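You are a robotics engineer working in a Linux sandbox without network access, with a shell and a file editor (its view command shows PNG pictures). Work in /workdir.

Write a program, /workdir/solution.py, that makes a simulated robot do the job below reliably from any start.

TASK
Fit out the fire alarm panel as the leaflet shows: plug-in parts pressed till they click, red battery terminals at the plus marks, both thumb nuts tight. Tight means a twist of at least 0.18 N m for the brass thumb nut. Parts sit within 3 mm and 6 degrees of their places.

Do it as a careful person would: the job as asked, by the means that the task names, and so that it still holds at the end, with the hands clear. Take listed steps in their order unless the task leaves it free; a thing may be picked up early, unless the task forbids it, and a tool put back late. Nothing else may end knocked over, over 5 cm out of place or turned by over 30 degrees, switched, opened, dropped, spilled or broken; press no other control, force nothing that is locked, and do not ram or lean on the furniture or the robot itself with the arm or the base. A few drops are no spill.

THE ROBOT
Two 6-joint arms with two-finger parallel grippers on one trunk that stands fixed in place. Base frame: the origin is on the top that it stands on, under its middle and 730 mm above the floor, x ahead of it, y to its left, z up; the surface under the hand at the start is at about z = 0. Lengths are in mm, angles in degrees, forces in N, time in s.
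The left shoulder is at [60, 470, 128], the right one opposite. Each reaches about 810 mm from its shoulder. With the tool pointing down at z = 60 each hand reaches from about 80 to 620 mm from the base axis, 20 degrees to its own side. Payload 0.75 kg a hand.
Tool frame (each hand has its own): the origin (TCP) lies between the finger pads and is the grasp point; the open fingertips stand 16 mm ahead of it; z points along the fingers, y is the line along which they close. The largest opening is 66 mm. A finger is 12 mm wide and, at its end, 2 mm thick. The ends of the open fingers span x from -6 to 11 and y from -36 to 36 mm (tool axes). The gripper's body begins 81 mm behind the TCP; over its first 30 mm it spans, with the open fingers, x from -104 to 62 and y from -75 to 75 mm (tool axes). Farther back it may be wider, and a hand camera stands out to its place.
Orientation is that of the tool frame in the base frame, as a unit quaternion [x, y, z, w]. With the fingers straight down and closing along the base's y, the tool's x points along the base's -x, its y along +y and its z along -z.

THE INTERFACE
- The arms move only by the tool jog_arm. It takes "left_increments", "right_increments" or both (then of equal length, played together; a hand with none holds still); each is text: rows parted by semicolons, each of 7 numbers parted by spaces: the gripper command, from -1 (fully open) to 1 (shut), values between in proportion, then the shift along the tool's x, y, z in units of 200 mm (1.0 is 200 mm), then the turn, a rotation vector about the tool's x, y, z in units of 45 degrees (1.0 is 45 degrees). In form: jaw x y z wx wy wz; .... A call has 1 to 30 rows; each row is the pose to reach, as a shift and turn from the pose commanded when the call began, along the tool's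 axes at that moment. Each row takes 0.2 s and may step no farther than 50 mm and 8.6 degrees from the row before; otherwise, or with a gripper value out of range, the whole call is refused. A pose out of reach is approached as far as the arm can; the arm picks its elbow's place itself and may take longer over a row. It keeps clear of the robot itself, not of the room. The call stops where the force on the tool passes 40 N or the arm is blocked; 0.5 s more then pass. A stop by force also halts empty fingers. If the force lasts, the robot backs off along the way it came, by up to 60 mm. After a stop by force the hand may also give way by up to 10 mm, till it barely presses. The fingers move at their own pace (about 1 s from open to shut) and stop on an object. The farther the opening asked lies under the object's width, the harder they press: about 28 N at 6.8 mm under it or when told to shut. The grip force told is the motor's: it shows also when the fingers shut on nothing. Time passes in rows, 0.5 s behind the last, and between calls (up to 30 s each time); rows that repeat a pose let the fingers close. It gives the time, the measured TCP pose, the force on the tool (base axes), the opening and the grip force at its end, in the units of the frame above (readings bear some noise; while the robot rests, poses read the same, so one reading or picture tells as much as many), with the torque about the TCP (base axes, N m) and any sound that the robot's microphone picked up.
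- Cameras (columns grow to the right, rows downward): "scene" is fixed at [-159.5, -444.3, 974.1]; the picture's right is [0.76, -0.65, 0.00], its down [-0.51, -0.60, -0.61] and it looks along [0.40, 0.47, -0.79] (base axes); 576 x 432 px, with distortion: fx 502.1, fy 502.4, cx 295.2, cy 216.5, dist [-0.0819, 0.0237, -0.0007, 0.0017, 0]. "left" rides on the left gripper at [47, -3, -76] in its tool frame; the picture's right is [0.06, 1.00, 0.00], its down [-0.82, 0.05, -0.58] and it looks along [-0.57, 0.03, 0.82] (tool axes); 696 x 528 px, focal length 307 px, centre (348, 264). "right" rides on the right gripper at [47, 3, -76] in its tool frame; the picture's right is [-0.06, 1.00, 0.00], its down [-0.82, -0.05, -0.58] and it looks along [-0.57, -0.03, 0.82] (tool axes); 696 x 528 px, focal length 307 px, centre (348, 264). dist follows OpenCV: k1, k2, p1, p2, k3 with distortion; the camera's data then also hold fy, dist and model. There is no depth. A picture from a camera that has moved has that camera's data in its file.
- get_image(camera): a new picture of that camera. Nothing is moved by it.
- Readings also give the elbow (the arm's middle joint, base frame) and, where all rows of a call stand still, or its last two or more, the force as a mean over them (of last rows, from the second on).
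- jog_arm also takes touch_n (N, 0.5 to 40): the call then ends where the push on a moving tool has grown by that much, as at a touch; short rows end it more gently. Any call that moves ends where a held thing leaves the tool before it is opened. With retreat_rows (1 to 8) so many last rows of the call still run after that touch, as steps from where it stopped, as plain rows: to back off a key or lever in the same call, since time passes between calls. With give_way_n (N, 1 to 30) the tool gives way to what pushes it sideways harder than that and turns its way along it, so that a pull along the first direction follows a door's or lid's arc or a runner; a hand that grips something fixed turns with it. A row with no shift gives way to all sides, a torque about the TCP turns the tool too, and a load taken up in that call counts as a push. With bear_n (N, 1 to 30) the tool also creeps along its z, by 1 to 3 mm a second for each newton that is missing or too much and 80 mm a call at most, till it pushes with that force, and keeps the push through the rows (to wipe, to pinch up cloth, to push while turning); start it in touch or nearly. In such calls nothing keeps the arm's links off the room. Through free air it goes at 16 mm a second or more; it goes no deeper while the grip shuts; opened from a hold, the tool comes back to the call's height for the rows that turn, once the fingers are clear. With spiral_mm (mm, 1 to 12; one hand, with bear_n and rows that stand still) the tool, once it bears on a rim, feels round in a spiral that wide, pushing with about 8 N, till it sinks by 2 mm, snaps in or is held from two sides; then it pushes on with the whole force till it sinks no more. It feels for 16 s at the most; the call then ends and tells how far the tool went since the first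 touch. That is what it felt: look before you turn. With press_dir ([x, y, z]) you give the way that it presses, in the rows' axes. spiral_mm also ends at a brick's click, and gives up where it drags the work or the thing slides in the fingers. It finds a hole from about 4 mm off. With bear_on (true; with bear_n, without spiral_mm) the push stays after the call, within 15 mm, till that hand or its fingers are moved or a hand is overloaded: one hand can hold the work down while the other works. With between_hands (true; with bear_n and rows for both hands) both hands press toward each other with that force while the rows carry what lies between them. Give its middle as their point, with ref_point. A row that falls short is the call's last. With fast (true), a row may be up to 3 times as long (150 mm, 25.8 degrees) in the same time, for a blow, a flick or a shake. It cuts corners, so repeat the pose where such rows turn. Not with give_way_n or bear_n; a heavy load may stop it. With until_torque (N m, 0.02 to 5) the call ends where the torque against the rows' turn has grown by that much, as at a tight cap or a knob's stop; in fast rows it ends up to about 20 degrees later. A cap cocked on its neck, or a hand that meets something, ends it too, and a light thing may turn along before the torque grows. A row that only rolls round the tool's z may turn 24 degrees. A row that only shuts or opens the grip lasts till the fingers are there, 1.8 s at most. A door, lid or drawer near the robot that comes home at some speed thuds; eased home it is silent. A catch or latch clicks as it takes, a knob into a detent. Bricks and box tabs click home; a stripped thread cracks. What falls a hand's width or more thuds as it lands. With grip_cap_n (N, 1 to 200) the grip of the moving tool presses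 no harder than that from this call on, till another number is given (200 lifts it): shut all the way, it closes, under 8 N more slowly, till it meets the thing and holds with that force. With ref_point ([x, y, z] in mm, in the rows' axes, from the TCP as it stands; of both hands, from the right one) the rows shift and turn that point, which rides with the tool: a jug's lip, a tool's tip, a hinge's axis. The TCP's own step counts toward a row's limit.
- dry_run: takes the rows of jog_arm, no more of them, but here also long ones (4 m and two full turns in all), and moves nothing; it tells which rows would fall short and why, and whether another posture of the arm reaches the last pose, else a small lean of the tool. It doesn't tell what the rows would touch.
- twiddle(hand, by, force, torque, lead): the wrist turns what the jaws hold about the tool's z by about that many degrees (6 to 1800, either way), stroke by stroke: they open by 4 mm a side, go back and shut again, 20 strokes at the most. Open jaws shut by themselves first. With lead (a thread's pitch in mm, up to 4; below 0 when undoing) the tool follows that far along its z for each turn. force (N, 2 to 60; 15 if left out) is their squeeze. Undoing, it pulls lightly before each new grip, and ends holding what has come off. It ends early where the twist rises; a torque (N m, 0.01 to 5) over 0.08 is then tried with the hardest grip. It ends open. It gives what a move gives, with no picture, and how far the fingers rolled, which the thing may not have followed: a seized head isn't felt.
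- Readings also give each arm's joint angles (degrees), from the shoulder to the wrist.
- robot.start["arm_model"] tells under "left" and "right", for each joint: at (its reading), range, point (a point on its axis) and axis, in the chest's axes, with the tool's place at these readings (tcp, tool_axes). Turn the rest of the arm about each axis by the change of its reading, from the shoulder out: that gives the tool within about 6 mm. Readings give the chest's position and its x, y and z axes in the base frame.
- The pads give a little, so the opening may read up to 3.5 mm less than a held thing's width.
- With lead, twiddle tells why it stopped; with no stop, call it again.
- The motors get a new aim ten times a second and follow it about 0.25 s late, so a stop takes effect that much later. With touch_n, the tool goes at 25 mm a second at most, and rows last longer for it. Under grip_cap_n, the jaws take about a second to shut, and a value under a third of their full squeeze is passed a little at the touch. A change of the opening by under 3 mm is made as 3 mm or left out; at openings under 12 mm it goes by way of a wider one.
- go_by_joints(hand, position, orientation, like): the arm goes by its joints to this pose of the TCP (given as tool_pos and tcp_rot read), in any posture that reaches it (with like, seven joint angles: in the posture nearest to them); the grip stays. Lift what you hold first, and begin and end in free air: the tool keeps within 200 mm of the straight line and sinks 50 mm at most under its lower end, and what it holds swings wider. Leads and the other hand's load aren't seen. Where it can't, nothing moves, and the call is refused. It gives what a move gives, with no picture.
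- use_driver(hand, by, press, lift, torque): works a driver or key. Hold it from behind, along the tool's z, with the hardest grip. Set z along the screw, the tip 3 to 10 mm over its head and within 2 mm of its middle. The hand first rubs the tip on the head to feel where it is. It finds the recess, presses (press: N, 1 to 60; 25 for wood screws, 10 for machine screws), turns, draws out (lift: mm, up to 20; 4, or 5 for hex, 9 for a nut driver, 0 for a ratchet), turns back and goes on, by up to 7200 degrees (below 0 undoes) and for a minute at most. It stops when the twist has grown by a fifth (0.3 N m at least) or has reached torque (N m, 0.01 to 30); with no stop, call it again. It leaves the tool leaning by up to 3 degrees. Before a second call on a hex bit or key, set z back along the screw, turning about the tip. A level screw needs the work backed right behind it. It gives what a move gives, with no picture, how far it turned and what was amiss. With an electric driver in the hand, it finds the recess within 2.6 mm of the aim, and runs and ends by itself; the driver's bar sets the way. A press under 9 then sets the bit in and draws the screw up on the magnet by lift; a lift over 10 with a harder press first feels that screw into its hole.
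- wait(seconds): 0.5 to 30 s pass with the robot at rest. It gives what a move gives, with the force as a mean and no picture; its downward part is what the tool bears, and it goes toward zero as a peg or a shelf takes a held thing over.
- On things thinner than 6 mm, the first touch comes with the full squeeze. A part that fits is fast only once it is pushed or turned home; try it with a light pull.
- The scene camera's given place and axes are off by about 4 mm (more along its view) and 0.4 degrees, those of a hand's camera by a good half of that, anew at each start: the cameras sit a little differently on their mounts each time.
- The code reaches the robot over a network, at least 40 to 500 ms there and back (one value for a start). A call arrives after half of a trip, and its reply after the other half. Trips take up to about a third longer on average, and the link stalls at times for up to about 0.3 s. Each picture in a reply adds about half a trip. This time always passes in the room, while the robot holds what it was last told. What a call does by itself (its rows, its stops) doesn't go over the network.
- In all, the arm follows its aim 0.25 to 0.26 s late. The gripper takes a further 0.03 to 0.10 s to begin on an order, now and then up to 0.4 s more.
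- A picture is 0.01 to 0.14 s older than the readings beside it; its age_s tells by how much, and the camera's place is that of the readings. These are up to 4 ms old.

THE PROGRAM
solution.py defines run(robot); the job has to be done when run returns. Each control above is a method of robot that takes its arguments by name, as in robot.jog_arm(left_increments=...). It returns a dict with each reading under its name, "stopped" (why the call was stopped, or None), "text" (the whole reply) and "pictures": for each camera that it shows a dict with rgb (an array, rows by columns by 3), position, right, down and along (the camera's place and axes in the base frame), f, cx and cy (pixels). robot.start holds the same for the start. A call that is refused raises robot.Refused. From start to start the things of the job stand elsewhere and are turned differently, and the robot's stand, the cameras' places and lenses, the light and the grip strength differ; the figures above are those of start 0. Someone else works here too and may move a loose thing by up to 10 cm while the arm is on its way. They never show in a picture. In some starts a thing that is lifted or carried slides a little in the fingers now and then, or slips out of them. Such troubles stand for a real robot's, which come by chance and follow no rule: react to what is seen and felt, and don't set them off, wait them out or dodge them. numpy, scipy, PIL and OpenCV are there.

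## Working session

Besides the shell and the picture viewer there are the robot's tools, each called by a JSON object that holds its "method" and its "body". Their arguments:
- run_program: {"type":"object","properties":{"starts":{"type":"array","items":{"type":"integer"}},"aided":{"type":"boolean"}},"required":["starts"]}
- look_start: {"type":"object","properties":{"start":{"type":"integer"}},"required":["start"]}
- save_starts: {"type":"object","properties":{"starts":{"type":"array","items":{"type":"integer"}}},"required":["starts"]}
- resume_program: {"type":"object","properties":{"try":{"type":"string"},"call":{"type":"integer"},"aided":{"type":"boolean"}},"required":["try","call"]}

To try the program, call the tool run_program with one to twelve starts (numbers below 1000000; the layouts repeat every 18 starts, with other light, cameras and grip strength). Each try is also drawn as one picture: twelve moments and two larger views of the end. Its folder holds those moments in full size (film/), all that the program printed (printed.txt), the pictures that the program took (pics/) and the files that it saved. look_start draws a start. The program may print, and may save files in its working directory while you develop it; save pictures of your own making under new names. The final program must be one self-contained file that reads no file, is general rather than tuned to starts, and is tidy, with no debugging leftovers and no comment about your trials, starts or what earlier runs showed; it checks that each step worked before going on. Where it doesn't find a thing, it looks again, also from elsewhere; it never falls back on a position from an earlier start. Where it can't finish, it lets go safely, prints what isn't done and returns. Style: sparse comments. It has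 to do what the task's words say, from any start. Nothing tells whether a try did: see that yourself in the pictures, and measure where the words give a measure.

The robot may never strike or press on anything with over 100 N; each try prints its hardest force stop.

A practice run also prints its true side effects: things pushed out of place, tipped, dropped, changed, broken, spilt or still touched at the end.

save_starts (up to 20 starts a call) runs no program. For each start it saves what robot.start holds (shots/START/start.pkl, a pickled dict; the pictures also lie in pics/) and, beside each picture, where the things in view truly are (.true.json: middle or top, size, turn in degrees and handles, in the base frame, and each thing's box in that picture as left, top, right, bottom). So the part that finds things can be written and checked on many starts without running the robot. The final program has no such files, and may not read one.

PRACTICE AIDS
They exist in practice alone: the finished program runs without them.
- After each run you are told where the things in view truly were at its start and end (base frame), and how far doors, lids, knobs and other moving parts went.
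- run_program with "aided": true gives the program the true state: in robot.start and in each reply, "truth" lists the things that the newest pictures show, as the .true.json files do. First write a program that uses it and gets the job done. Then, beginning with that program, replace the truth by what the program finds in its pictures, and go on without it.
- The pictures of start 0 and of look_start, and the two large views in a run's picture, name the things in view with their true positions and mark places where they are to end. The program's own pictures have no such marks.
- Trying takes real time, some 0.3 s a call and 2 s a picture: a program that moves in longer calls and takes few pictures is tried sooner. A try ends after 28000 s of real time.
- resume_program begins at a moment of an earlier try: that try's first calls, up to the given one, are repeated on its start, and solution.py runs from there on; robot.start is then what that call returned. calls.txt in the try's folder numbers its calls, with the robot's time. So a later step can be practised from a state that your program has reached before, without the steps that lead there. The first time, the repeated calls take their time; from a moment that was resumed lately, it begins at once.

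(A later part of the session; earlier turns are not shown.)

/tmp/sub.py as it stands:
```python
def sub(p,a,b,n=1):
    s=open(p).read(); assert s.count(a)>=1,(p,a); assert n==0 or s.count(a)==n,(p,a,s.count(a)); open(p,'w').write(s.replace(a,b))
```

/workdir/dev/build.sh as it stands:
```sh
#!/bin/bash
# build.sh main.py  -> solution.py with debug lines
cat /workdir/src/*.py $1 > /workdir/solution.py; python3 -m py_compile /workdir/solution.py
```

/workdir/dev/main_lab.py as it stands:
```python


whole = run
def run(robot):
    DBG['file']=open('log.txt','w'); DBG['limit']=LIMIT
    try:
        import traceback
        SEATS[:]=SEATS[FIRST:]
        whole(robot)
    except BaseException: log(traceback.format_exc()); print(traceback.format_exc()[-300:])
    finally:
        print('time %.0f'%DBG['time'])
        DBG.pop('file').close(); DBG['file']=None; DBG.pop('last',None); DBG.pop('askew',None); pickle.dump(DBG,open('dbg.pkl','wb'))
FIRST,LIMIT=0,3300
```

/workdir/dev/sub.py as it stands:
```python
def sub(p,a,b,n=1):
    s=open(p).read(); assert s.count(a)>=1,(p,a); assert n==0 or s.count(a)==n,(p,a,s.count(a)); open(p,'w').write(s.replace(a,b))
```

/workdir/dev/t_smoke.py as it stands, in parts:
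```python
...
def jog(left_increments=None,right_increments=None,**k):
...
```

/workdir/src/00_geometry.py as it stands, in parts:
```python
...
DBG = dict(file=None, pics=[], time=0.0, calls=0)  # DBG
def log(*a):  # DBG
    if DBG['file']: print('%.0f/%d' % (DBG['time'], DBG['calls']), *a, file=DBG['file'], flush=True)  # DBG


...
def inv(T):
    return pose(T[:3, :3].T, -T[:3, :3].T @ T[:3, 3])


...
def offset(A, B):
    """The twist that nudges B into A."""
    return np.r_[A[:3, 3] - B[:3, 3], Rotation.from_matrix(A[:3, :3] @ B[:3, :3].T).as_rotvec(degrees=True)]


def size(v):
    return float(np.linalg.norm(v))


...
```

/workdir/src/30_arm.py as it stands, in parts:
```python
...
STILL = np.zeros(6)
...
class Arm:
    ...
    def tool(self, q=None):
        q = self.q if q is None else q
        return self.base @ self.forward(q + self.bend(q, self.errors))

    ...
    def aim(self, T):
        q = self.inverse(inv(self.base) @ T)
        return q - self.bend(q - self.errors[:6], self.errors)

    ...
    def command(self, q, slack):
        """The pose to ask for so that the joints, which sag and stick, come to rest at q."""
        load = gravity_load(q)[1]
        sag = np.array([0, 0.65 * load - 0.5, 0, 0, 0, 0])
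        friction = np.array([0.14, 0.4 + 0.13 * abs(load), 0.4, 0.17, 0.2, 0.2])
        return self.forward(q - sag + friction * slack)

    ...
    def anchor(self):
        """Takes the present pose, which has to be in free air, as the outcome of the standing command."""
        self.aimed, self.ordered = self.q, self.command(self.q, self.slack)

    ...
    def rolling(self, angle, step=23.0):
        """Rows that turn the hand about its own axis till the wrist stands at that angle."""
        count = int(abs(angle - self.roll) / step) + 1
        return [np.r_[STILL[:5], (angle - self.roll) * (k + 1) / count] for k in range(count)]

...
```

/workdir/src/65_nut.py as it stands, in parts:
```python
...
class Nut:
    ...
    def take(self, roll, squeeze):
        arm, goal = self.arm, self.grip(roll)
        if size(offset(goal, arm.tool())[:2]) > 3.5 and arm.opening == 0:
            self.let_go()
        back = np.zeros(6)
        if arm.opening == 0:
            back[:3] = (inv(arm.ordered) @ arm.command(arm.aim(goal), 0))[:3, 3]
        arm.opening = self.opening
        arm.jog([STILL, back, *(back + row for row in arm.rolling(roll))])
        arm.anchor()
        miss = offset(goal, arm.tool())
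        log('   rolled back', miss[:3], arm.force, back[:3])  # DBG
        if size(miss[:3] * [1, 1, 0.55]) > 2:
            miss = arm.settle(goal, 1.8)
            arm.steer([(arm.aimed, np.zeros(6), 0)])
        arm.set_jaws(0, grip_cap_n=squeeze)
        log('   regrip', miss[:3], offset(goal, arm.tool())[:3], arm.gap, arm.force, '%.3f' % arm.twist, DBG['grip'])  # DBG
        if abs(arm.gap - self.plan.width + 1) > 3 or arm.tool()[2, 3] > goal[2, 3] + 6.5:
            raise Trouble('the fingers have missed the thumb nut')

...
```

```bash
cd /workdir; cat src/70_job.py
```

```text
# ---------------------------------------------------------------- the job

# How far above its place a part meets what guides it, if that is no socket.
GUIDES = {BATTERY: BLOCK_TOP - FLOOR_TOP, BAR: STUD_TOP - FLOOR_TOP - BATTERY_TOP,
          NUT: STUD_TOP - FLOOR_TOP - BATTERY_TOP - BAR_THICKNESS}


def snap(j): DBG.setdefault('snaps', []).append(dict(time=DBG['time'], q=[a.q for a in j.arms], things=[(KINDS.index(t.kind), t.pose, t.fitted) for t in j.world.things], held=j.held))  # DBG
class Job(Bench):
    def __init__(self, robot):
        super().__init__(robot)
        self.world, self.held, self.lifted = None, None, None
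        self.failed, self.nuts, self.latched, self.lost, self.doubts = [], [], {}, {}, collections.Counter()

    def travel(self, arm, goal, opening=None, load=None):
        """Moves through free air; the other arm gets out of the way first."""
        other = self.arms[1 - self.arms.index(arm)]
        if size(offset(other.tool(), other.rest_pose())[:3]) > 25:
            self.travel(other, other.rest_pose(), 66)
        box = load and Thing(load.kind, inv(arm.tool()) @ load.pose).box()
        path = Sweep(arm, self.world.space(arm, load), max(arm.gap, opening or 0), box, 5).way(goal)
        arm.opening = arm.opening if opening is None else opening
        arm.follow(path)

    def survey(self, done, near=None, pictures=24):
        """Looks the table over, most thoroughly near that place, till done() holds."""
        (x0, y0), (x1, y1) = WORK_AREA
        cells = lattice(np.arange(x0 + 70, x1 - 40, 35.0), np.arange(y0 + 25, y1 - 25, 35.0), [10.0])
        cells = cells[Space(self.world.fixed).clearance(cells) > 8]
        wish = np.ones(len(cells)) if near is None else 0.1 + 10 * np.exp(-((cells - near) ** 2).sum(1) / 110 ** 2)
        while self.unread and not done():
            self.world.take_in(self.unread[0])
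            wish[self.covers(self.unread.pop(0), cells)] *= 0.15
        stands = []
        for arm in self.arms if not done() else ():
            sweep, view = Sweep(arm, self.world.space(arm), 66, extra=10), self.blanks[arm]
            for x, y, yaw in itertools.product((170, 290, 410, 500), range(-100, 521, 120), range(-135, 181, 45)):
                T = arm.base @ pointing((x, -arm.sign * y, 170), yaw, -15)
                if arm.margin(T) > 3 and sweep.room(arm.aim(T)) > 1.3:
                    view.camera = T @ view.mount
                    stands.append((arm, T, self.covers(view, cells)))
        for _ in range(pictures):
            if done():
                break
            gains = [wish[seen].sum() / (1 + size(arm.aim(T) - arm.q) / 400) for arm, T, seen in stands]
            arm, T, seen = stands.pop(int(np.argmax(gains)))
            log('survey', arm.side, T[:3, 3], '%.1f' % max(gains), [k.name for k in self.world.missing()])  # DBG
            try:
                self.travel(arm, T, 66)
            except Trouble as trouble:
                print(trouble)
                continue
            self.world.take_in(arm.look())
            wish[seen] *= 0.15

    def views_round(self, place, distance):
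        """Pictures of a place from three sides."""
        stands, views = {}, []
        for arm in self.arms:
            sweep = Sweep(arm, self.world.space(arm), 66, extra=10)
            poses = [arm.viewing(place, distance, *angles, 160) for angles in lattice(range(0, 360, 30), (-25, -12, 0))]
            stands[arm] = [T for T in poses if T[2, 3] > 90 and arm.margin(T) > 3 and sweep.room(arm.aim(T)) > 1.3]
        arm = max(self.arms, key=lambda arm: len(stands[arm]) - size(arm.tool()[:3, 3] - place) / 100)
        for _ in range(min(3, len(stands[arm]))):
            self.travel(arm, max(stands[arm], key=lambda T: -size(arm.aim(T) - arm.q) / 8 + min(
                (size((T @ arm.mount())[:3, 3] - view.eye) for view in views), default=0)), 66)
            views.append(arm.look())
            views[-1].camera = inv(self.correction(views[-1])) @ views[-1].camera
            DBG['pics'][-1]['final'] = views[-1].camera  # DBG
        return views

    def look_askew(self, kind, place):
        """Looks for a fallen part that doesn't lie flat on the table: first from afar, then closely."""
        world, thing = self.world, None
        for distance in (250, 180 + kind.extent[0] / 2, 200 + kind.extent[0] / 2):
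            try:
                views = self.views_round(place, distance)
            except Trouble as trouble:
                print(trouble)
                views = []
            world.things = [other for other in world.things if other is not thing]
            before, thing = thing, find_askew(views, kind, place, world.solids())
            if not thing:
                return
            world.things.append(thing)
            if before and thing.quality > 0.7 and size(thing.centre - place) < 40:
                return
            place = thing.centre
        world.things.remove(thing)

    def look_for(self, kind):
        """Where the usual look has just led nowhere, the part is sized up from several sides instead."""
        def found():
            return kind not in self.world.missing()

        near = self.lost.pop(kind, None)
        if near is not None:
            if self.doubts[kind] % 2:
                self.survey(found, near, 3)
            else:
                self.world.things = [thing for thing in self.world.things
                                     if thing not in self.world.loose(kind) or size(thing.centre[:2] - near[:2]) > 25]
            if not found():
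                self.look_askew(kind, near + [0, 0, 15])
        self.survey(found, near)
        for y in (80, -80):
            if not found():
                self.look_askew(kind, np.array([0, y, 15.0]))

    def forget(self, thing, place):
        """The part has to be looked for again, first near that place."""
        self.world.things = [other for other in self.world.things if other is not thing]
        self.doubts[thing.kind] += thing.kind not in self.lost
        self.lost[thing.kind] = place * [1, 1, 0]

    def covers(self, view, cells):
        around = cells[:, None] + np.c_[circle(0, 0, 44, 4), np.zeros(4)]
        close = np.linalg.norm(cells - view.eye, axis=1) < 360
        return close & view.shows(around).all(1) & view.sees(cells, self.world.backdrop)

    def pinpoint(self, view, thing, plan):
        """The pose of the part under the hand, if it is still there and the fingers have room."""
        world, before, centre = self.world, thing.pose, thing.centre
        seen = recognise(view, thing, world.solids(thing))
        log('   hover', view.index, seen and '%.2f' % seen.quality, seen and offset(seen.pose, before))  # DBG
        if seen:
            thing.lay(seen.pose)
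        else:
            self.forget(thing, centre)
        world.take_in(view, thing)
        if not seen or size((seen.centre - centre)[:2]) > 7 or size(offset(seen.pose, before)[3:]) > 45:
            raise Trouble('the %s is not where it was' % thing.kind.name)
        if Sweep(plan.arm, world.space(plan.arm, thing), plan.opening).room(plan.arm.aim(thing.pose @ plan.grip)) < 0.3:
            raise Trouble('there is no room for the fingers at the %s' % thing.kind.name)
        return seen.pose

    def take(self, thing, plan):
        arm = plan.arm
        self.travel(arm, thing.pose @ plan.grip @ shift(z=-BACK_OFF), plan.opening)
        view = arm.look()
        seen = self.correction(view) @ thing.pose if thing.askew else self.pinpoint(view, thing, plan)
        goal = seen @ plan.grip
        miss = arm.settle(goal, 1.5, 2, by=[goal @ shift(z=-16)])
        log('   at grip', miss, arm.force)  # DBG
        if size(miss[:3] * [1, 1, 0.6]) > 4:
            raise Trouble('the hand does not get to the %s' % thing.kind.name)
        arm.set_jaws(0, grip_cap_n=FULL_GRIP)
        log('   gap', arm.gap, plan.width)  # DBG
        if not -5 < arm.gap - plan.width < 3:
            arm.set_jaws(plan.opening)
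            raise Trouble('the %s was not gripped well' % thing.kind.name)
        self.held, self.lifted, self.doubts[thing.kind] = self.gripped(inv(arm.tool()) @ seen, plan), None, 0
        arm.slide(shift(z=LIFT) @ arm.tool())

    @staticmethod
    def gripped(before, plan):
        """The fingers centre a part and square it up; the rest stays as it was."""
        change = offset(before @ plan.grip, np.eye(4)) * [1, 0, 1, 0, 1, 0]
        return nudge(np.eye(4), change) @ inv(plan.grip)

    def bring(self, thing, plan, height):
        thing.pose = plan.arm.tool() @ self.held
        self.travel(plan.arm, shift(z=height) @ plan.goal @ inv(self.held), load=thing)

    def see_grip(self, view, thing, plan):
        """Measures how the part sits between the fingers, unless it looks as it did over the plain table."""
        if view.gap < plan.width - 5:
            raise Trouble('the %s has left the fingers' % thing.kind.name)
        if self.lifted:
            before, self.held = self.lifted
            if sits_alike(before, view, thing.kind, self.held):
                log('   alike', view.index)  # DBG
                return
        held, sure = in_fingers(view, thing.kind, self.held)
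        log('   in hand', view.index, '%.2f' % sure, offset(held, self.held), '%.2f' % DBG['held'][0])  # DBG
        DBG['pics'][view.index].update(held=(KINDS.index(thing.kind), held), guess=self.held)  # DBG
        if sure > (0.3 if thing.kind is COVER else 0.45):
            self.held = held

    def put_down(self, thing, plan):
        arm = plan.arm
        self.bring(thing, plan, LIFT)
        self.see_grip(arm.look(), thing, plan)
        miss = arm.settle(shift(z=4) @ plan.goal @ inv(self.held), 2.5, 2)
        if arm.force[2] < 7:
            if size(miss[:3]) > 9:
                raise Trouble('the %s does not get down to the table' % thing.kind.name)
            down, depth = arm.fine(arm.aimed)[1], np.clip(4.8 - miss[2], 1, 9)
            arm.steer([(arm.aimed + z * down, arm.slack, 0) for z in np.linspace(0, depth, int(depth / 1.6) + 2)[1:]])
        log('   put', offset(arm.tool() @ self.held, plan.goal), arm.force)  # DBG
        arm.ease()
        thing.lay(plan.goal)
        arm.let_go(plan.opening)

    def correction(self, view):
        """Where the panel seems to stand in this view."""
        model = Model(self.world.panel + [s for thing in self.world.things if thing.fitted for s in thing.solids()])
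        fit = self.sight_panel(view, model, 0.54)
        return fit.pose if fit else np.eye(4)

    def line_up(self, thing, plan):
        """Where the place is for this arm, by a picture that shows the held part over it."""
        view = plan.arm.look()
        self.see_grip(view, thing, plan)
        view.free &= ~view.covered(Thing(thing.kind, view.tool @ self.held).solids(), 4)
        return self.correction(view) @ plan.goal

    def misfit(self, arm, seat):
        return offset(arm.tool() @ self.held, seat)

    def enter(self, arm, kind, seat, attempt):
        """Sets the part into its guide; where it catches on the rim, the hand feels for the way in."""
        guide, drop = GUIDES.get(kind, SOCKET_DEPTH), 1.8 if kind is NUT else 3.2
        arm.clicked = False
        arm.settle(shift(z=guide + 3) @ seat @ inv(self.held), 0.8, 2)
        log('   above', self.misfit(arm, seat), arm.force)  # DBG
        arm.bear(5, [STILL] * int(5 + guide / 2))
        log('   bears', self.misfit(arm, seat), arm.force, 'SNAP' * arm.clicked)  # DBG
        if (attempt or self.misfit(arm, seat)[2] > guide - drop) and not arm.clicked:
            arm.bear(5, [STILL] * 3, spiral_mm=2)
            log('   SPIRAL', self.misfit(arm, seat), arm.force, 'SNAP' * arm.clicked)  # DBG
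        return arm.clicked or self.misfit(arm, seat)[2] < guide + (3 if kind is NUT else attempt - 1.8)

    def press_home(self, arm, seat):
        for force in (11, 15, 19, 23, 27, 30, 33):
            heard = arm.clicked
            arm.push(max(force, 15 * heard))
            log('   press', force, self.misfit(arm, seat), arm.force, 'SNAP' * arm.clicked)  # DBG
            if heard or self.misfit(arm, seat)[2] < -5:
                break
        return arm.clicked

    def set_home(self, thing, plan):
        """For a part that only stands in its place."""
        arm = plan.arm
        for force in (7, 9):
            arm.push(force)
            log('   press', force, arm.force)  # DBG
        arm.ease()
        miss = self.misfit(arm, self.line_up(thing, plan))
        log('   SET', thing.kind.name, miss)  # DBG
        return miss[2] < 3.5 and size(miss[3:]) < 4

    def make_fast(self, thing, plan, seat):
        if thing.kind in (BATTERY, BAR):
            return self.set_home(thing, plan)
        if thing.kind is not NUT:
            return self.press_home(plan.arm, seat)
        plan.arm.ease()
        nut = Nut(thing, plan, shift(*self.misfit(plan.arm, seat)[:2] / 2) @ seat)
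        if nut.start():
            self.nuts.append(nut)
        return nut in self.nuts

    def install(self, thing, plan):
        arm, kind = plan.arm, thing.kind
        high = 13 + (FUSE_TOP - BOARD_TOP if kind is COVER else GUIDES.get(kind, SOCKET_DEPTH))
        view = arm.look()
        self.see_grip(view, thing, plan)
        self.lifted = view, self.held
        self.bring(thing, plan, high)
        for attempt in range(4):
            seat = self.line_up(thing, plan)
            goal = seat @ inv(self.held)
            sweep = Sweep(arm, self.world.space(arm, thing), plan.width)
            room = sweep.room(arm.aim(shift(z=1.5) @ plan.goal @ inv(self.held)))
            if arm.margin(goal) < -4 or size(offset(arm.reachable(goal), goal)) > 2.5 or room < 0.4:
                log('   sits', arm.margin(goal), offset(arm.reachable(goal), goal), room)  # DBG
                raise Trouble('the %s sits badly in the fingers' % kind.name)
            if self.enter(arm, kind, seat, attempt) and self.make_fast(thing, plan, seat):
                break
            log('   AGAIN', kind.name)  # DBG
            arm.ease()
            arm.slide(shift(z=high - self.misfit(arm, seat)[2]) @ arm.tool())
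            arm.follow([arm.aim(arm.reachable(shift(z=high) @ goal))])
        else:
            raise Trouble('the %s does not go into its place' % kind.name)
        thing.pose, thing.fitted = plan.goal, True
        if arm.clicked:
            self.latched[thing] = plan
        if kind is not NUT:
            arm.ease()
            arm.let_go(self.opening_at(thing, plan))

    def opening_at(self, thing, plan):
        """How far the fingers can open beside a part in its place."""
        space, q = self.world.space(plan.arm, thing), plan.arm.aim(shift(z=1) @ plan.goal @ plan.grip)
        return next((gap for gap in (plan.width + 14, plan.width + 10) if Sweep(plan.arm, space, gap).room(q) > 1),
                    plan.width + (6 if thing.kind.foot else 9))

    def press_again(self, thing):
        """Returns whether this was the part that had come undone."""
        plan = self.latched[thing]
        arm, opening = plan.arm, self.opening_at(thing, plan)
        self.travel(arm, plan.goal @ plan.grip @ shift(z=-BACK_OFF), opening)
        view = arm.look()
        seat = self.correction(view) @ plan.goal
        seen = confirm(view, thing.kind, seat, self.world.solids(thing), 3)
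        log('MEND', thing.kind.name, view.index, DBG['conf'][:3])  # DBG
        if not seen:
            del self.latched[thing]
            self.forget(thing, thing.centre)
            return True
        goal, arm.clicked = shift(z=1) @ seat @ plan.grip, False
        arm.settle(goal, 1.5, 2, by=[goal @ shift(z=-16)])
        arm.set_jaws(0, grip_cap_n=FULL_GRIP)
        try:
            self.held = inv(arm.tool()) @ seat
            return self.press_home(arm, seat)
        finally:
            arm.ease()
            arm.let_go(opening)

    def mend(self):
        """A pop tells of a latch that has come undone. Returns whether a part has left its place for good."""
        places, count = np.array(self.left.pops + self.right.pops).reshape(-1, 3), len(self.latched)
        self.left.pops, self.right.pops = [], []
        near = {thing: np.linalg.norm(places - thing.centre, axis=1).min(initial=1e3) for thing in self.latched}
        for thing in sorted(near, key=near.get)[:4]:
            try:
                if near[thing] > 110 or self.press_again(thing):
                    break
            except Trouble as trouble:
                print(trouble)
        return len(self.latched) < count

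    def recover(self, thing, plan, before):
        """Frees the hand after a mishap; a part that it still holds goes back to where it was."""
        arm = plan.arm
        if arm.clicked and plan.final:
            thing.pose, thing.fitted = plan.goal, True
        for attempt in range(5):
            try:
                if arm.holds(plan.width) and not thing.fitted and attempt > 1:
                    arm.bear(3, [STILL] * 25)
                elif arm.holds(plan.width) and not thing.fitted:
                    arm.ease()
                    arm.slide(shift(z=LIFT) @ arm.tool())
                    return self.put_down(thing, plan._replace(goal=before))
                if arm.opening == 0 and not thing.fitted:
                    self.forget(thing, arm.tool()[:3, 3])
                    log('LOST', thing.kind.name, arm.tool()[:3, 3], arm.force)  # DBG
                if arm.opening == 0 and (thing.fitted or arm.holds(plan.width)):
                    arm.set_jaws(plan.width + 8)
                if arm.tool()[2, 3] < STUD_TOP + 40:
                    arm.slide(arm.tool() @ shift(z=-BACK_OFF))
                arm.opening = plan.opening
                return None
            except Trouble as trouble:
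                log('TROUBLE in recover', trouble)  # DBG
                print('Still freeing the hand, because %s.' % trouble)
        raise Trouble('the %s hand does not get free' % arm.side)

    def way_out(self, thing, seat):
        """A plan for a part in a tight spot; if need be, the fingers meet it on the skew and pull it round."""
        true, about = thing.pose, shift(*thing.centre)
        skews = [about @ turn(axis, side * angle) @ inv(about)
                 for axis, angle in (('z', 20), ('x', 12), ('y', 12)) for side in (-1, 1)]
        for care, skew in [(care, np.eye(4)) for care in (1, 0.6, 0.3)] + list(itertools.product((0.6, 0.3), skews)):
            thing.pose = skew @ true
            plan = Planner(self.world, thing, seat, self.failed, care).plan()
            if plan:
                return plan
        thing.pose = true
        return None

    def choose(self, kind, seat):
        """The next part to move and the plan for it: one of this kind, or else a neighbour that is in its way."""
        world = self.world
        for thing in (thing for thing in world.things if thing.askew):
            plan = self.way_out(thing, seat if thing.kind is kind else dict(SEATS)[thing.kind])
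            if plan:
                return thing, plan
        things = sorted(world.loose(kind), key=lambda thing: (thing.up != UPRIGHT, size(thing.centre - seat[:3, 3])))
        for care, thing in itertools.product((1, 0.6), things):
            plan = Planner(world, thing, seat, self.failed, care).plan()
            if plan:
                return thing, plan
        place = things[0].centre
        for other in sorted(world.loose(), key=lambda other: size(other.centre - place)):
            if other.kind is not kind and size(other.centre - place) < 75 + other.kind.extent[0] / 2:
                plan = Planner(world, other, dict(SEATS)[other.kind], self.failed, 0.8).clear_away(place)
                if plan:
                    return other, plan
        return things[0], None

    def fit(self, kind, seat):
        for _ in range(20):
            for lost in list(self.lost) or [kind] * (not self.world.loose(kind)):
                self.look_for(lost)
            if not self.world.loose(kind):
                raise Trouble('the %s was not found' % kind.name)
            snap(self)  # DBG
            thing, plan = self.choose(kind, seat)
            if not plan:
                print('No hand can take the %s as it seems to lie; looking again.' % kind.name)
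                self.forget(thing, thing.centre)
                continue
            before, plan.arm.clicked = thing.pose, False
            log('PLAN', thing.kind.name, plan.arm.side, 'cost %.1f' % plan.cost, plan.width, plan.opening, thing.centre, thing.up, '->', plan.goal[:3, 3], plan.final, plan.arm.aim(thing.pose @ plan.grip).round(), plan.arm.aim(plan.goal @ plan.grip).round())  # DBG
            try:
                self.take(thing, plan)
                (self.install if plan.final else self.put_down)(thing, plan)
            except Trouble as trouble:
                log('TROUBLE', trouble); snap(self)  # DBG
                print('Trying again because %s.' % trouble)
                self.failed.append((plan.arm, before @ plan.grip))
                self.recover(thing, plan, plan.goal if thing.askew else before)
                if thing.askew and thing in self.world.things:
                    self.forget(thing, thing.centre)
            if thing.fitted and kind is NUT:
                self.run_down(self.nuts[-1])
            if self.mend() or thing.fitted:
                return
        raise Trouble('the %s could not be fitted' % kind.name)

    def go_to(self, nut):
        self.travel(nut.arm, nut.grip(-100) @ shift(z=-BACK_OFF), nut.opening)

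    def height_of(self, nut):
        """How far the nut in the fingers seems to stand over its place."""
        self.held, self.lifted = inv(nut.arm.tool()) @ shift(z=1) @ nut.seat, None
        height = self.misfit(nut.arm, self.line_up(nut.thing, nut.plan))[2]
        log('   NUTSEEN', height, nut.turns)  # DBG
        return height

    def run_down(self, nut):
        """The first nut stops just short of the bar, or it would lever the bar's other end up against the second."""
        first = self.nuts[0]
        turns = FREE_TURNS if nut is first else 2 * FREE_TURNS
        for _ in range(4):
            nut.run(turns)
            height = self.height_of(nut)
            if height > 3:
                nut.take(0, LIGHT_GRIP)
                height = min(height, self.height_of(nut))
            if height <= 3:
                return nut.let_go()
            if nut is first:
                turns = nut.turns + (height - 2.5) / PITCH
            else:
                nut.let_go()
                self.go_to(first)
                first.back_off()
                self.go_to(nut)
        raise Trouble('the thumb nut does not go down its stud')

    def tighten(self):
        """Tightens the nuts in turn, till one is found still tight after the other's turn."""
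        for visit in range(8):
            nut = self.nuts[visit % len(self.nuts)]
            self.go_to(nut)
            turned = nut.tighten()
            nut.let_go()
            if visit >= len(self.nuts) and turned < 30:
                return
        raise Trouble('the thumb nuts do not stay tight')

    def open_seats(self):
        taken = [thing.pose[:3, 3] for thing in (self.world.things if self.world else ()) if thing.fitted]
        return [(kind, seat) for kind, seat in SEATS if all(size(place - seat[:3, 3]) > 1 for place in taken)]

    def begin(self):
        views = self.calibrate()
        self.unread, self.blanks = views, {view.arm: copy.copy(view) for view in views}
        self.world = World(self.arms, find_leaflet(views))
        self.survey(lambda: not self.world.missing())
        self.unread = []

    def stand_clear(self):
        """Sets down whatever is still held, and takes both hands away."""
        for arm in sorted(self.arms, key=lambda arm: arm.tool()[2, 3]) if self.world else ():
            for _ in range(3):
                try:
                    if arm.holds(11):
                        arm.bear(3, [STILL] * 25)
                        arm.let_go(arm.gap + 10)
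                    if size(offset(arm.tool(), arm.rest_pose())[:3]) > 25:
                        self.travel(arm, arm.rest_pose(), 66)
                    break
                except Trouble as trouble:
                    print(trouble)


def run(robot):
    job = Job(robot)
    try:
        job.begin()
        for _ in range(len(SEATS) + 6):
            if job.open_seats():
                job.fit(*job.open_seats()[0])
        if job.open_seats():
            raise Trouble('parts keep coming undone')
        job.tighten()
        print('The panel is fitted out.')
    except Trouble as trouble:
        steps = ['fit the ' + kind.name for kind, _ in job.open_seats()] + ['tighten the thumb nuts']
        print('Stopped because %s. Not done: %s.' % (trouble, '; '.join(steps)))
    job.stand_clear()
```

```bash
cd /workdir; cat src/30_arm.py
```

```text
# ---------------------------------------------------------------- the arms

UPPER_ARM, ELBOW_CRANK, FOREARM, HAND, REACH = 305.85, 11.23, 300.0, 199.7, 603.0
JOINT_LOW = np.array([-120, -95, 19, -100, 12, -171.0])
JOINT_HIGH = np.array([120, 67, 153, 100, 123, 171.0])
STIFFNESS = np.array([2.0, 5.2, 4.2, 1.0, 2.2, 0.5])  # N m per degree
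HEAVY = np.array([False, True, True, False, False, False])
STILL = np.zeros(6)
FULL_GRIP, LIGHT_GRIP, BACK_OFF, LIFT = 200, 12, 42, 22


def gravity_load(q):
    """Roughly how hard gravity turns each joint."""
    forearm = turn('y', q[1] + q[2])
    wrist = forearm @ turn('z', q[3])
    moment = np.cross((wrist @ turn('y', q[4]))[:3, 2], [0, 0, -1])
    elbow = forearm[0, 2] + 0.15 * moment[1]
    shoulder = elbow + 1.3 * np.sin(np.radians(q[1] + ELBOW_CRANK))
    return np.array([0, shoulder, elbow, moment @ forearm[:3, 2], moment @ wrist[:3, 1], 0])


def slopes(function, q):
    """The twist of a pose for a degree at each joint."""
    T = function(q)
    return np.array([offset(function(q + step), T) for step in np.eye(6) * 0.01]).T * 100


class Arm:
    """One arm. Joint vectors are as read; `errors` (offsets, flex, camera mount) turn them into true poses.

    The joints stick: `slack` tells for each, from -1 to 1, to which side of its play it was last driven.
    """

    def __init__(self, robot, side):
        self.robot, self.side, self.sign = robot, side, -1 if side == 'left' else 1
        model = robot.start['arm_model'][side]
        self.shoulder = np.round(robot.start['chest position']) + model['point'][1]
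        self.errors, self.base = np.zeros(16), np.eye(4)
        self.slack, self.opening, self.clicked, self.pops = np.zeros(6), 66.0, False, []
        self.read(robot.start)
        self.anchor()
        picture = robot.start['pictures'][side]
        axes = Rotation.from_matrix(np.array([picture['right'], picture['down'], picture['along']]).T).as_matrix()
        camera = pose(axes, picture['position'])
        self.stated_mount = inv(self.forward(self.q)) @ camera
        self.tint = View(picture, camera, self.stated_mount, self.gap).table_tint()

    def read(self, reply):
        side, weights = self.side, 1 / np.r_[[0.15] * 3, [0.035] * 3]
        DBG['time'] = reply['time_s']; DBG['calls'] += 1; DBG['grip'] = reply[side + '_gripper_force']  # DBG
        stated = pose(Rotation.from_quat(reply[side + '_tcp_rot']).as_matrix(), reply[side + '_tool_pos'])
        angles = np.delete(reply[side + '_joint angles'], 2)
        J, miss = slopes(self.forward, angles) * weights[:, None], offset(stated, self.forward(angles)) * weights
        self.q = angles + np.linalg.solve(J.T @ J + np.eye(6) / 0.03 ** 2, J.T @ miss)
        self.gap, self.force = reply[side + '_finger_gap'], self.base[:3, :3] @ reply[side + '_contact_force']
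        self.twist = float(reply[side + '_ft_torque'] @ -stated[:3, 2])
        self.text, self.stopped = reply['text'], reply['stopped']
        self.clicked |= 'snap' in self.text
        if 'heard' in self.text or 'short' in self.text: log('   TEXT', [l for l in self.text.split('\n') if 'heard' in l or 'short' in l])  # DBG
        return reply

    def elbow(self, q):
        return shift(*self.shoulder) @ turn('z', self.sign * q[0]) @ turn('y', q[1] + ELBOW_CRANK) @ shift(z=UPPER_ARM)

    def forward(self, q):
        wrist = self.elbow(q) @ turn('y', q[2] - ELBOW_CRANK) @ shift(z=FOREARM) @ turn('z', self.sign * q[3])
        return wrist @ turn('y', q[4]) @ turn('z', self.sign * q[5]) @ shift(z=HAND)

    def inverse(self, T):
        w = T[:3, 3] - HAND * T[:3, 2] - self.shoulder
        reach = np.clip(size(w), 10, UPPER_ARM + FOREARM - 1e-6)
        bend = np.degrees(np.arccos((reach ** 2 - UPPER_ARM ** 2 - FOREARM ** 2) / (2 * UPPER_ARM * FOREARM)))
        lift = np.degrees(np.arctan2(size(w[:2]), w[2])
                          - np.arccos((reach ** 2 + UPPER_ARM ** 2 - FOREARM ** 2) / (2 * reach * UPPER_ARM)))
        M = (turn('z', heading(w)) @ turn('y', lift + bend)).T[:3, :3] @ T[:3, :3]
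        return np.array([self.sign * heading(w), lift - ELBOW_CRANK, bend + ELBOW_CRANK, self.sign * heading(M[:, 2]),
                         np.degrees(np.arccos(np.clip(M[2, 2], -1, 1))), self.sign * heading([-M[2, 0], M[2, 1]])])

    @staticmethod
    def bend(q, errors):
        return errors[:6] + np.r_[0, errors[6:10], 0] * gravity_load(q)

    def tool(self, q=None):
        q = self.q if q is None else q
        return self.base @ self.forward(q + self.bend(q, self.errors))

    def mount(self):
        return nudge(self.stated_mount, self.errors[10:])

    def aim(self, T):
        q = self.inverse(inv(self.base) @ T)
        return q - self.bend(q - self.errors[:6], self.errors)

    def reachable(self, T):
        """The pose, leaning just so far that the wrist is within reach."""
        ray = T[:3, 3] - carry(self.base, self.shoulder)
        allowed = np.arccos(np.clip((size(ray) ** 2 + HAND ** 2 - REACH ** 2) / (2 * size(ray) * HAND), -1, 1))
        excess = np.degrees(np.arccos(np.clip(unit(ray) @ T[:3, 2], -1, 1)) - allowed)
        return nudge(T, np.r_[0, 0, 0, excess * unit(np.cross(T[:3, 2], ray))]) if excess > 0 else T

    def margin(self, T):
        """Degrees left to the nearest joint limit at this pose."""
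        q = self.aim(T)
        return float(min((q - JOINT_LOW).min(), (JOINT_HIGH - q).min()))

    def rest_pose(self):
        return self.base @ pointing((260, -self.sign * 440, 210))

    def viewing(self, target, distance, yaw, lean, row=200):
        """The tool pose that shows the target in the middle of that row of the picture."""
        T = pointing((0, 0, 0), yaw, lean)
        camera = T @ self.mount()
        return shift(*(target - carry(camera, distance * unit(np.array([0, (row - 264) / 307, 1]))))) @ T

    def look(self):
        reply = self.robot.get_image(camera=self.side)
        picture = reply['pictures'][self.side]
        DBG['calls'] += 1; DBG['keys'] = list(reply)  # DBG
        view = View(picture, self.tool() @ self.mount(), self.mount(), self.gap)
        view.arm, view.q = self, self.q
        view.balance(self.tint)
        view.index = len(DBG['pics']); DBG['pics'].append(dict(pic={k: v for k, v in picture.items() if k != 'rgb'}, side=self.side, q=self.q, gap=self.gap, camera=view.camera, mount=view.mount, base=self.base, tint=self.tint, truth=reply.get('truth'), time=DBG['time'], call=DBG['calls']))  # DBG
        return view

    def command(self, q, slack):
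        """The pose to ask for so that the joints, which sag and stick, come to rest at q."""
        load = gravity_load(q)[1]
        sag = np.array([0, 0.65 * load - 0.5, 0, 0, 0, 0])
        friction = np.array([0.14, 0.4 + 0.13 * abs(load), 0.4, 0.17, 0.2, 0.2])
        return self.forward(q - sag + friction * slack)

    def give(self, q, force):
        """How far the joints yield when the fingertips push with that force."""
        return np.degrees(slopes(lambda q: self.tool(q) @ shift(*TIP), q)[:3].T / 1000) @ force / STIFFNESS

    def fine(self, q, point=shift(*TIP)):
        """Joint steps that take a point a millimetre along x and y, sparing the heavy joints, and straight down."""
        J, side = slopes(lambda q: self.tool(q) @ point, q), np.zeros((6, 3))
        side[[0, 4, 5]] = np.linalg.inv(J[np.ix_([0, 1, 5], [0, 4, 5])])
        down = -J[2] / STIFFNESS * HEAVY
        down -= side @ (J @ down)[[0, 1, 5]]
        return side[:, :2], down / -(J[2] @ down)

    def anchor(self):
        """Takes the present pose, which has to be in free air, as the outcome of the standing command."""
        self.aimed, self.ordered = self.q, self.command(self.q, self.slack)

    def jog(self, rows, **options):
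        jaw, start = np.clip(1 - self.opening / 33, -1, 1), self.q
        text = '; '.join(' '.join('%.5f' % v for v in (jaw, *row[:3] / 200, *row[3:] / 45)) for row in rows)
        try:
            self.read(self.robot.jog_arm(**{self.side + '_increments': text}, **options))
        except self.robot.Refused as refusal:
            raise Trouble('a move of the %s arm was refused: %s' % (self.side, refusal))
        self.ordered = self.ordered @ nudge(np.eye(4), rows[-1])
        if 'pop' in self.text:
            self.pops += [carry(self.tool(q), TIP) for q in (start, self.q)]
        if self.stopped or 'now the measured one' in self.text:
            self.aimed, self.ordered = self.q, self.forward(self.q)
        if self.q[2] < ELBOW_CRANK + 2:
            self.bend_elbow()
        if 'spiral_mm' in options: log('   TEXT', [l for l in self.text.split('\n') if not l.startswith(('left_', 'right_', 'chest', 'time', 'stops so')) and 'joints allow' not in l])  # DBG
        if DBG['time'] > DBG.get('limit', 1e9): raise SystemExit('time limit')  # DBG
        if self.stopped and ('left the tool' in self.stopped or not {'bear_n', 'until_torque'} & set(options)):
            log('   stopped:', self.stopped)  # DBG
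            raise Trouble('the %s arm was %s' % (self.side, self.stopped))

    def bend_elbow(self):
        """An elbow that gets quite straight may go on to the wrong side, and would stay there."""
        q, stopped = self.aim(self.reachable(self.tool())), self.stopped
        slack = np.clip(q - self.q, -1, 1)
        T = self.command(q, slack)
        log('   ELBOW', self.q, q)  # DBG
        try:
            self.read(self.robot.go_by_joints(hand=self.side, position=T[:3, 3].tolist(),
                                              orientation=Rotation.from_matrix(T[:3, :3]).as_quat().tolist(),
                                              like=np.insert(q, 2, 0).tolist()))
            self.aimed, self.ordered, self.slack, self.stopped = self.q, T, slack, stopped
        except self.robot.Refused as refusal:
            print('The %s elbow stays straight: %s' % (self.side, refusal))
        log('   ELBOW now', self.q, self.force)  # DBG

    def steer(self, steps):
        """Goes through joint vectors, each with its slack and with a further turn that makes the joints push."""
        poses = [self.ordered]
        for q, slack, push in steps:
            start = poses[-1]
            change = offset(self.command(q + push, slack), start)
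            count = int(max(size(change[:3]) / 48, size(change[3:]) / 8.3)) + 1
            poses += [nudge(start, change * k / count) for k in range(1, count + 1)]
        self.aimed, self.slack, _ = steps[-1]
        while len(poses) > 1:
            rows = [offset(inv(poses[0]) @ T, np.eye(4)) for T in poses[1:31]]
            rows = list(itertools.takewhile(lambda row: size(row[3:]) < 170, rows))
            self.ordered = poses[0]
            self.jog(rows)
            poses = [self.ordered] + poses[len(rows) + 1:]

    def between(self, start, goal, step):
        change = offset(self.forward(goal), self.forward(start))
        count = int(max(size(change[:3]) / step, size(change[3:]) / 6.5, np.abs(goal - start).max() / 6.5)) + 1
        return [start + (goal - start) * k / count for k in range(1, count + 1)]

    def traced(self, path):
        """Steps through these joint vectors, with the slack that each move takes up."""
        steps = [(self.aimed, self.slack, 0)]
        for q in path:
            steps.append((q, np.clip(steps[-1][1] + (q - steps[-1][0]) / 0.08, -1, 1), 0))
        return steps[1:]

    def follow(self, stations, step=30.0):
        """Moves through joint vectors in free air."""
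        legs = zip([self.aimed, *stations], stations)
        self.steer(self.traced([q for a, b in legs for q in self.between(a, b, step)]))
        self.anchor()

    def straight(self, *goals, step=12.0):
        path = []
        for start, goal in zip([self.tool(self.aimed), *goals], goals):
            change = offset(goal, start)
            count = int(max(size(change[:3]) / step, size(change[3:]) / 6)) + 1
            path += [self.aim(self.reachable(nudge(start, change * k / count))) for k in range(1, count + 1)]
        return path

    def slide(self, *goals, step=12.0):
        """Moves the tool in straight lines through these poses."""
        self.follow(self.straight(*goals, step=step))

    def settle(self, goal, within, tries=3, by=()):
        """Comes down to the pose, each time from the same side of the joints' play; returns what is left over."""
        q = self.aim(self.reachable(goal))
        down = self.fine(q)[1]
        above = q - 3 * down - np.where(down < 0, -0.17, 0.17)
        lead = self.straight(*by, self.tool(above))[:-1]
        for _ in range(tries):
            self.follow([*lead, above, above, q])
            miss, lead = offset(self.tool(q) @ shift(*TIP), self.tool() @ shift(*TIP)), []
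            log('      settle', miss)  # DBG
            if size(miss * [1, 1, 0.5, 0.5, 0.5, 1]) < within or self.force[2] > 12:
                break
        return miss

    def push(self, force):
        """Pushes straight down with about this force, and not sideways."""
        before, start = self.ordered, self.inverse(self.ordered)
        change = self.give(self.q, self.force - [0, 0, force])
        count = int(max(abs(self.force[2] - force) / 3, size(offset(self.forward(start + change), before)[:3]) / 4)) + 1
        poses = [self.forward(start + change * (k + 1) / count) for k in range(count)]
        self.jog([offset(inv(before) @ T, np.eye(4)) for T in poses])
        self.aimed, self.slack = self.q, np.zeros(6)

    def ease(self):
        self.push(0)
        self.anchor()

    def bear(self, force, rows, **options):
        """Goes down till it bears on something, and keeps bearing through the rows."""
        self.jog(rows, bear_n=force, press_dir=[float(v) for v in -self.tool()[2, :3]], **options)
        self.aimed, self.slack, self.ordered = self.q, np.zeros(6), self.forward(self.q)

    @property
    def roll(self):
        return self.sign * self.q[5]

    def rolling(self, angle, step=23.0):
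        """Rows that turn the hand about its own axis till the wrist stands at that angle."""
        count = int(abs(angle - self.roll) / step) + 1
        return [np.r_[STILL[:5], (angle - self.roll) * (k + 1) / count] for k in range(count)]

    def set_jaws(self, opening, **options):
        self.opening = opening
        self.jog([STILL], **options)

    def holds(self, width):
        return self.opening == 0 and self.gap > width - 5

    def let_go(self, opening):
        self.set_jaws(opening)
        self.slide(self.tool(self.aimed) @ shift(z=-BACK_OFF))


class Calibration:
    """Finds where the panel stands and the arms' errors from the hand cameras' views of panel and fingers."""

    ARM_SPREAD = np.r_[2, 1.5, 1.5, 4, 2, 2, [0.4] * 4, 2.5, 2.5, 4, [0.3] * 3]
    SPREAD = np.r_[60, 60, 2.5, 10, ARM_SPREAD, ARM_SPREAD]
    NOISE = np.r_[[0.45] * 3, [0.1] * 3]

    def __init__(self, arms):
        self.arms, self.sightings, self.mounts = arms, [], {}
        self.start_at(np.zeros(3), 0)

    def start_at(self, place, yaw):
        self.guess = np.r_[place[:2], 0, yaw, np.zeros(32)]
        self.values, self.covariance = self.guess.copy(), np.diag(self.SPREAD ** 2)
        self.publish()

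    def columns(self, arm):
        return np.r_[0:4, np.arange(16) + 4 + 16 * self.arms.index(arm)]

    @staticmethod
    def base(values):
        return inv(shift(*values[:3]) @ turn('z', values[3]))

    def publish(self):
        for arm in self.arms:
            arm.base, arm.errors = self.base(self.values), self.values[self.columns(arm)[4:]]

    def camera(self, arm, q, own):
        return self.base(own) @ arm.forward(q + arm.bend(q, own[4:])) @ nudge(arm.stated_mount, own[14:])

    def linearised(self, arm, q):
        own = self.values[self.columns(arm)]
        camera, J = self.camera(arm, q, own), np.zeros((6, len(self.values)))
        for column, step in zip(self.columns(arm), np.eye(len(own)) * 0.01):
            J[:, column] = offset(self.camera(arm, q, own + step), camera) / 0.01
        return camera, J

    @staticmethod
    def lever(camera):
        """Turns a twist about the camera into the same motion about the work frame's origin."""
        L = np.eye(6)
        L[:3, 3:] = np.radians(np.cross(camera[:3, 3], np.eye(3)).T)
        return L

    def spread(self, view):
        """The covariance of the panel's apparent pose in this view."""
        camera, J = self.linearised(view.arm, view.q)
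        L = self.lever(camera)
        return L @ (J @ self.covariance @ J.T + np.diag(self.NOISE ** 2)) @ L.T

    def add_panel(self, view, fit):
        camera = inv(fit.pose) @ view.camera
        L = self.lever(view.camera)
        noise = np.linalg.inv(L.T @ fit.information @ L + 1e-4 * np.eye(6)) + np.diag(self.NOISE ** 2)
        self.sightings.append([view.arm, view.q, camera, np.linalg.inv(noise), None])
        self.solve()

    def add_fingers(self, arm, place):
        self.mounts[arm] = place - arm.stated_mount[:3, 3]
        self.solve()

    def solve(self):
        for _ in range(2):
            H = np.diag(self.SPREAD ** -2.0)
            wish = H @ self.guess
            for arm, place in self.mounts.items():
                columns, weight = self.columns(arm)[14:17], np.array([0.5, 0.3, 0.5]) ** -2
                H[columns, columns] += weight
                wish[columns] += weight * place
            for sighting in self.sightings:
                arm, q, seen, weight, linear = sighting
                if linear is None or np.abs(linear[0] - self.values).max() > 0.5:
                    camera, J = self.linearised(arm, q)
                    linear = sighting[4] = self.values, J, offset(seen, camera) + J @ self.values
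                H += linear[1].T @ weight @ linear[1]
                wish += linear[1].T @ weight @ linear[2]
            self.covariance = np.linalg.inv(H)
            self.values = self.covariance @ wish
        self.publish()
```

```bash
cd /workdir; export OMP_NUM_THREADS=1 OPENBLAS_NUM_THREADS=1; dev/build.sh dev/main_lab.py; time python3 dev/t_smoke.py 9 2>&1 | tail -15
```

```text
  File "/workdir/solution.py", line 1886, in run
    self.take(-ROLL, LIGHT_GRIP)
    ~~~~~~~~~^^^^^^^^^^^^^^^^^^^
  File "/workdir/solution.py", line 1831, in take
    arm.jog([STILL, back, *(back + row for row in arm.rolling(roll))])
    ~~~~~~~^^^^^^^^^^^^^^^^^^^^^^^^^^^^^^^^^^^^^^^^^^^^^^^^^^^^^^^^^^^
  File "/workdir/solution.py", line 1069, in jog
    self.read(self.robot.jog_arm(**{self.side + '_increments': text}, **options))
              ~~~~~~~~~~~~~~~~~~^^^^^^^^^^^^^^^^^^^^^^^^^^^^^^^^^^^^^^^^^^^^^^^^
  File "/workdir/dev/t_smoke.py", line 22, in jog
    o=jg(left_increments,right_increments)
  File "/workdir/dev/fake.py", line 17, in jog_arm
    for a,b in zip(P,P[1:]): d=offset(b,a); assert size(d[:3])<50 and size(d[3:])<8.6,d
                                                   ^^^^^^^^^^^^^^^^^^^^^^^^^^^^^^^^^^
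AssertionError: [  0.     0.     0.     0.     0.   -21.73]
real	1m26.049s
user	1m25.828s
sys	0m0.130s
```

```bash
cd /workdir; export OMP_NUM_THREADS=1 OPENBLAS_NUM_THREADS=1; python3 - <<'E'
import sys; sys.path.insert(0,'dev')
from sub import sub
sub('src/65_nut.py','''        back = np.zeros(6)
        if arm.opening == 0:
            back[:3] = (inv(arm.ordered) @ arm.command(arm.aim(goal), 0))[:3, 3]
        arm.opening = self.opening
        arm.jog([STILL, back, *(back + row for row in arm.rolling(roll))])
        arm.anchor()
        miss = offset(goal, arm.tool())
        log('   rolled back', miss[:3], arm.force, back[:3])  # DBG
''','''        if arm.opening == 0:
            arm.opening = self.opening
            arm.jog([STILL, np.r_[(inv(arm.ordered) @ arm.command(arm.aim(goal), 0))[:3, 3], STILL[3:]]])
        arm.jog(arm.rolling(roll))
        arm.anchor()
        miss = offset(goal, arm.tool())
        log('   rolled back', miss[:3], arm.force)  # DBG
''')
sub('dev/fake.py','assert size(d[:3])<50 and size(d[3:])<8.6,d','assert size(d[:3])<50 and (size(d[3:])<8.6 or (size(d[:3])<0.01 and size(d[3:])<24)),d')
E
cat dev/t_smoke.py; dev/build.sh dev/main_lab.py; time python3 dev/t_smoke.py 9 2>&1 | tail -15
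```

```text
import sys; sys.path.insert(0,'/workdir/dev')
from fake import *
s=int(sys.argv[1]); j,r=fake_job(S.Lab if hasattr(S,'Lab') else S.Job,s); j.probe=True
S.DBG['file']=sys.stdout if 'v' in sys.argv else None
class V: index=0; gap=66
S.Arm.look=lambda self: V()
S.recognise=lambda view,thing,solids: Thing(thing.kind,thing.pose)
S.World.take_in=lambda *a: None
S.Job.see_grip=lambda *a: None
S.Job.line_up=lambda self,thing,plan: plan.goal
tk=S.Job.take
def take(self,thing,plan): r.width=plan.width; tk(self,thing,plan)
S.Job.take=take
jg=r.jog_arm
def jog(left_increments=None,right_increments=None,**k):
    side='left' if left_increments else 'right'; t=left_increments or right_increments
    rows=np.array([x.split() for x in t.split(';')],float); assert len(rows)<=30,len(rows)
    if np.abs(rows[:,1:6]).max()==0 and rows[:,6].any():
        assert np.abs(np.diff(np.r_[0,rows[:,6]*45])).max()<24
        stop='until_torque' in k and 'bear_n' not in k and (k['until_torque']>.15 or len(j.nuts)>1 and j.nuts[1].turns>5); r.T[side]=r.T[side]@turn('z',rows[-1,6]*45 if not stop else 5); r.t+=.2*len(rows)+.8; o=r.reply(side,rows[-1,0]); o['stopped']='torque' if stop else None; o[side+'_ft_torque']=np.array([0,0,.3]); return o
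    if 'bear_n' in k: r.T[side]=r.T[side]@shift(z=8 if len(rows)<10 else 14 if len(rows)<12 else 20)
    o=jg(left_increments,right_increments)
    if 'bear_n' not in k and len(rows)<8 and 0: pass
    o['text']='snap' if len(rows)<9 else ''; return o
r.jog_arm=jog
ph=S.Arm.push
def push(self,f):
    T=r.T[self.side]; ph(self,f); r.T[self.side]=T; self.read(r.reply(self.side,1,'snap')); self.ordered=T
S.Arm.push=push
for kind,seat in [SEATS[i] for i in (0,7,14,15,17,18,19)]:
    j.fit(kind,seat); print(kind.name,r.t,r.n)
j.tighten(); print(r.t,r.n); j.stand_clear()
terminal plug 56.00000000000001 27
buzzer 142.6 67
fuse cover 205.0 94
battery 237.6 112
clamp bar 264.99999999999994 129
thumb nut 356.3999999999999 184
thumb nut 473.79999999999995 251
Thumb nut tightened with 0.30 N m.
Thumb nut tightened with 0.30 N m.
Thumb nut tightened with 0.30 N m.
535.8 287
real	1m27.377s
user	1m26.913s
sys	0m0.147s
```

```bash
cd /workdir; rm -rf old/src_022; cp -r src old/src_022
```

```text
(no output)
```

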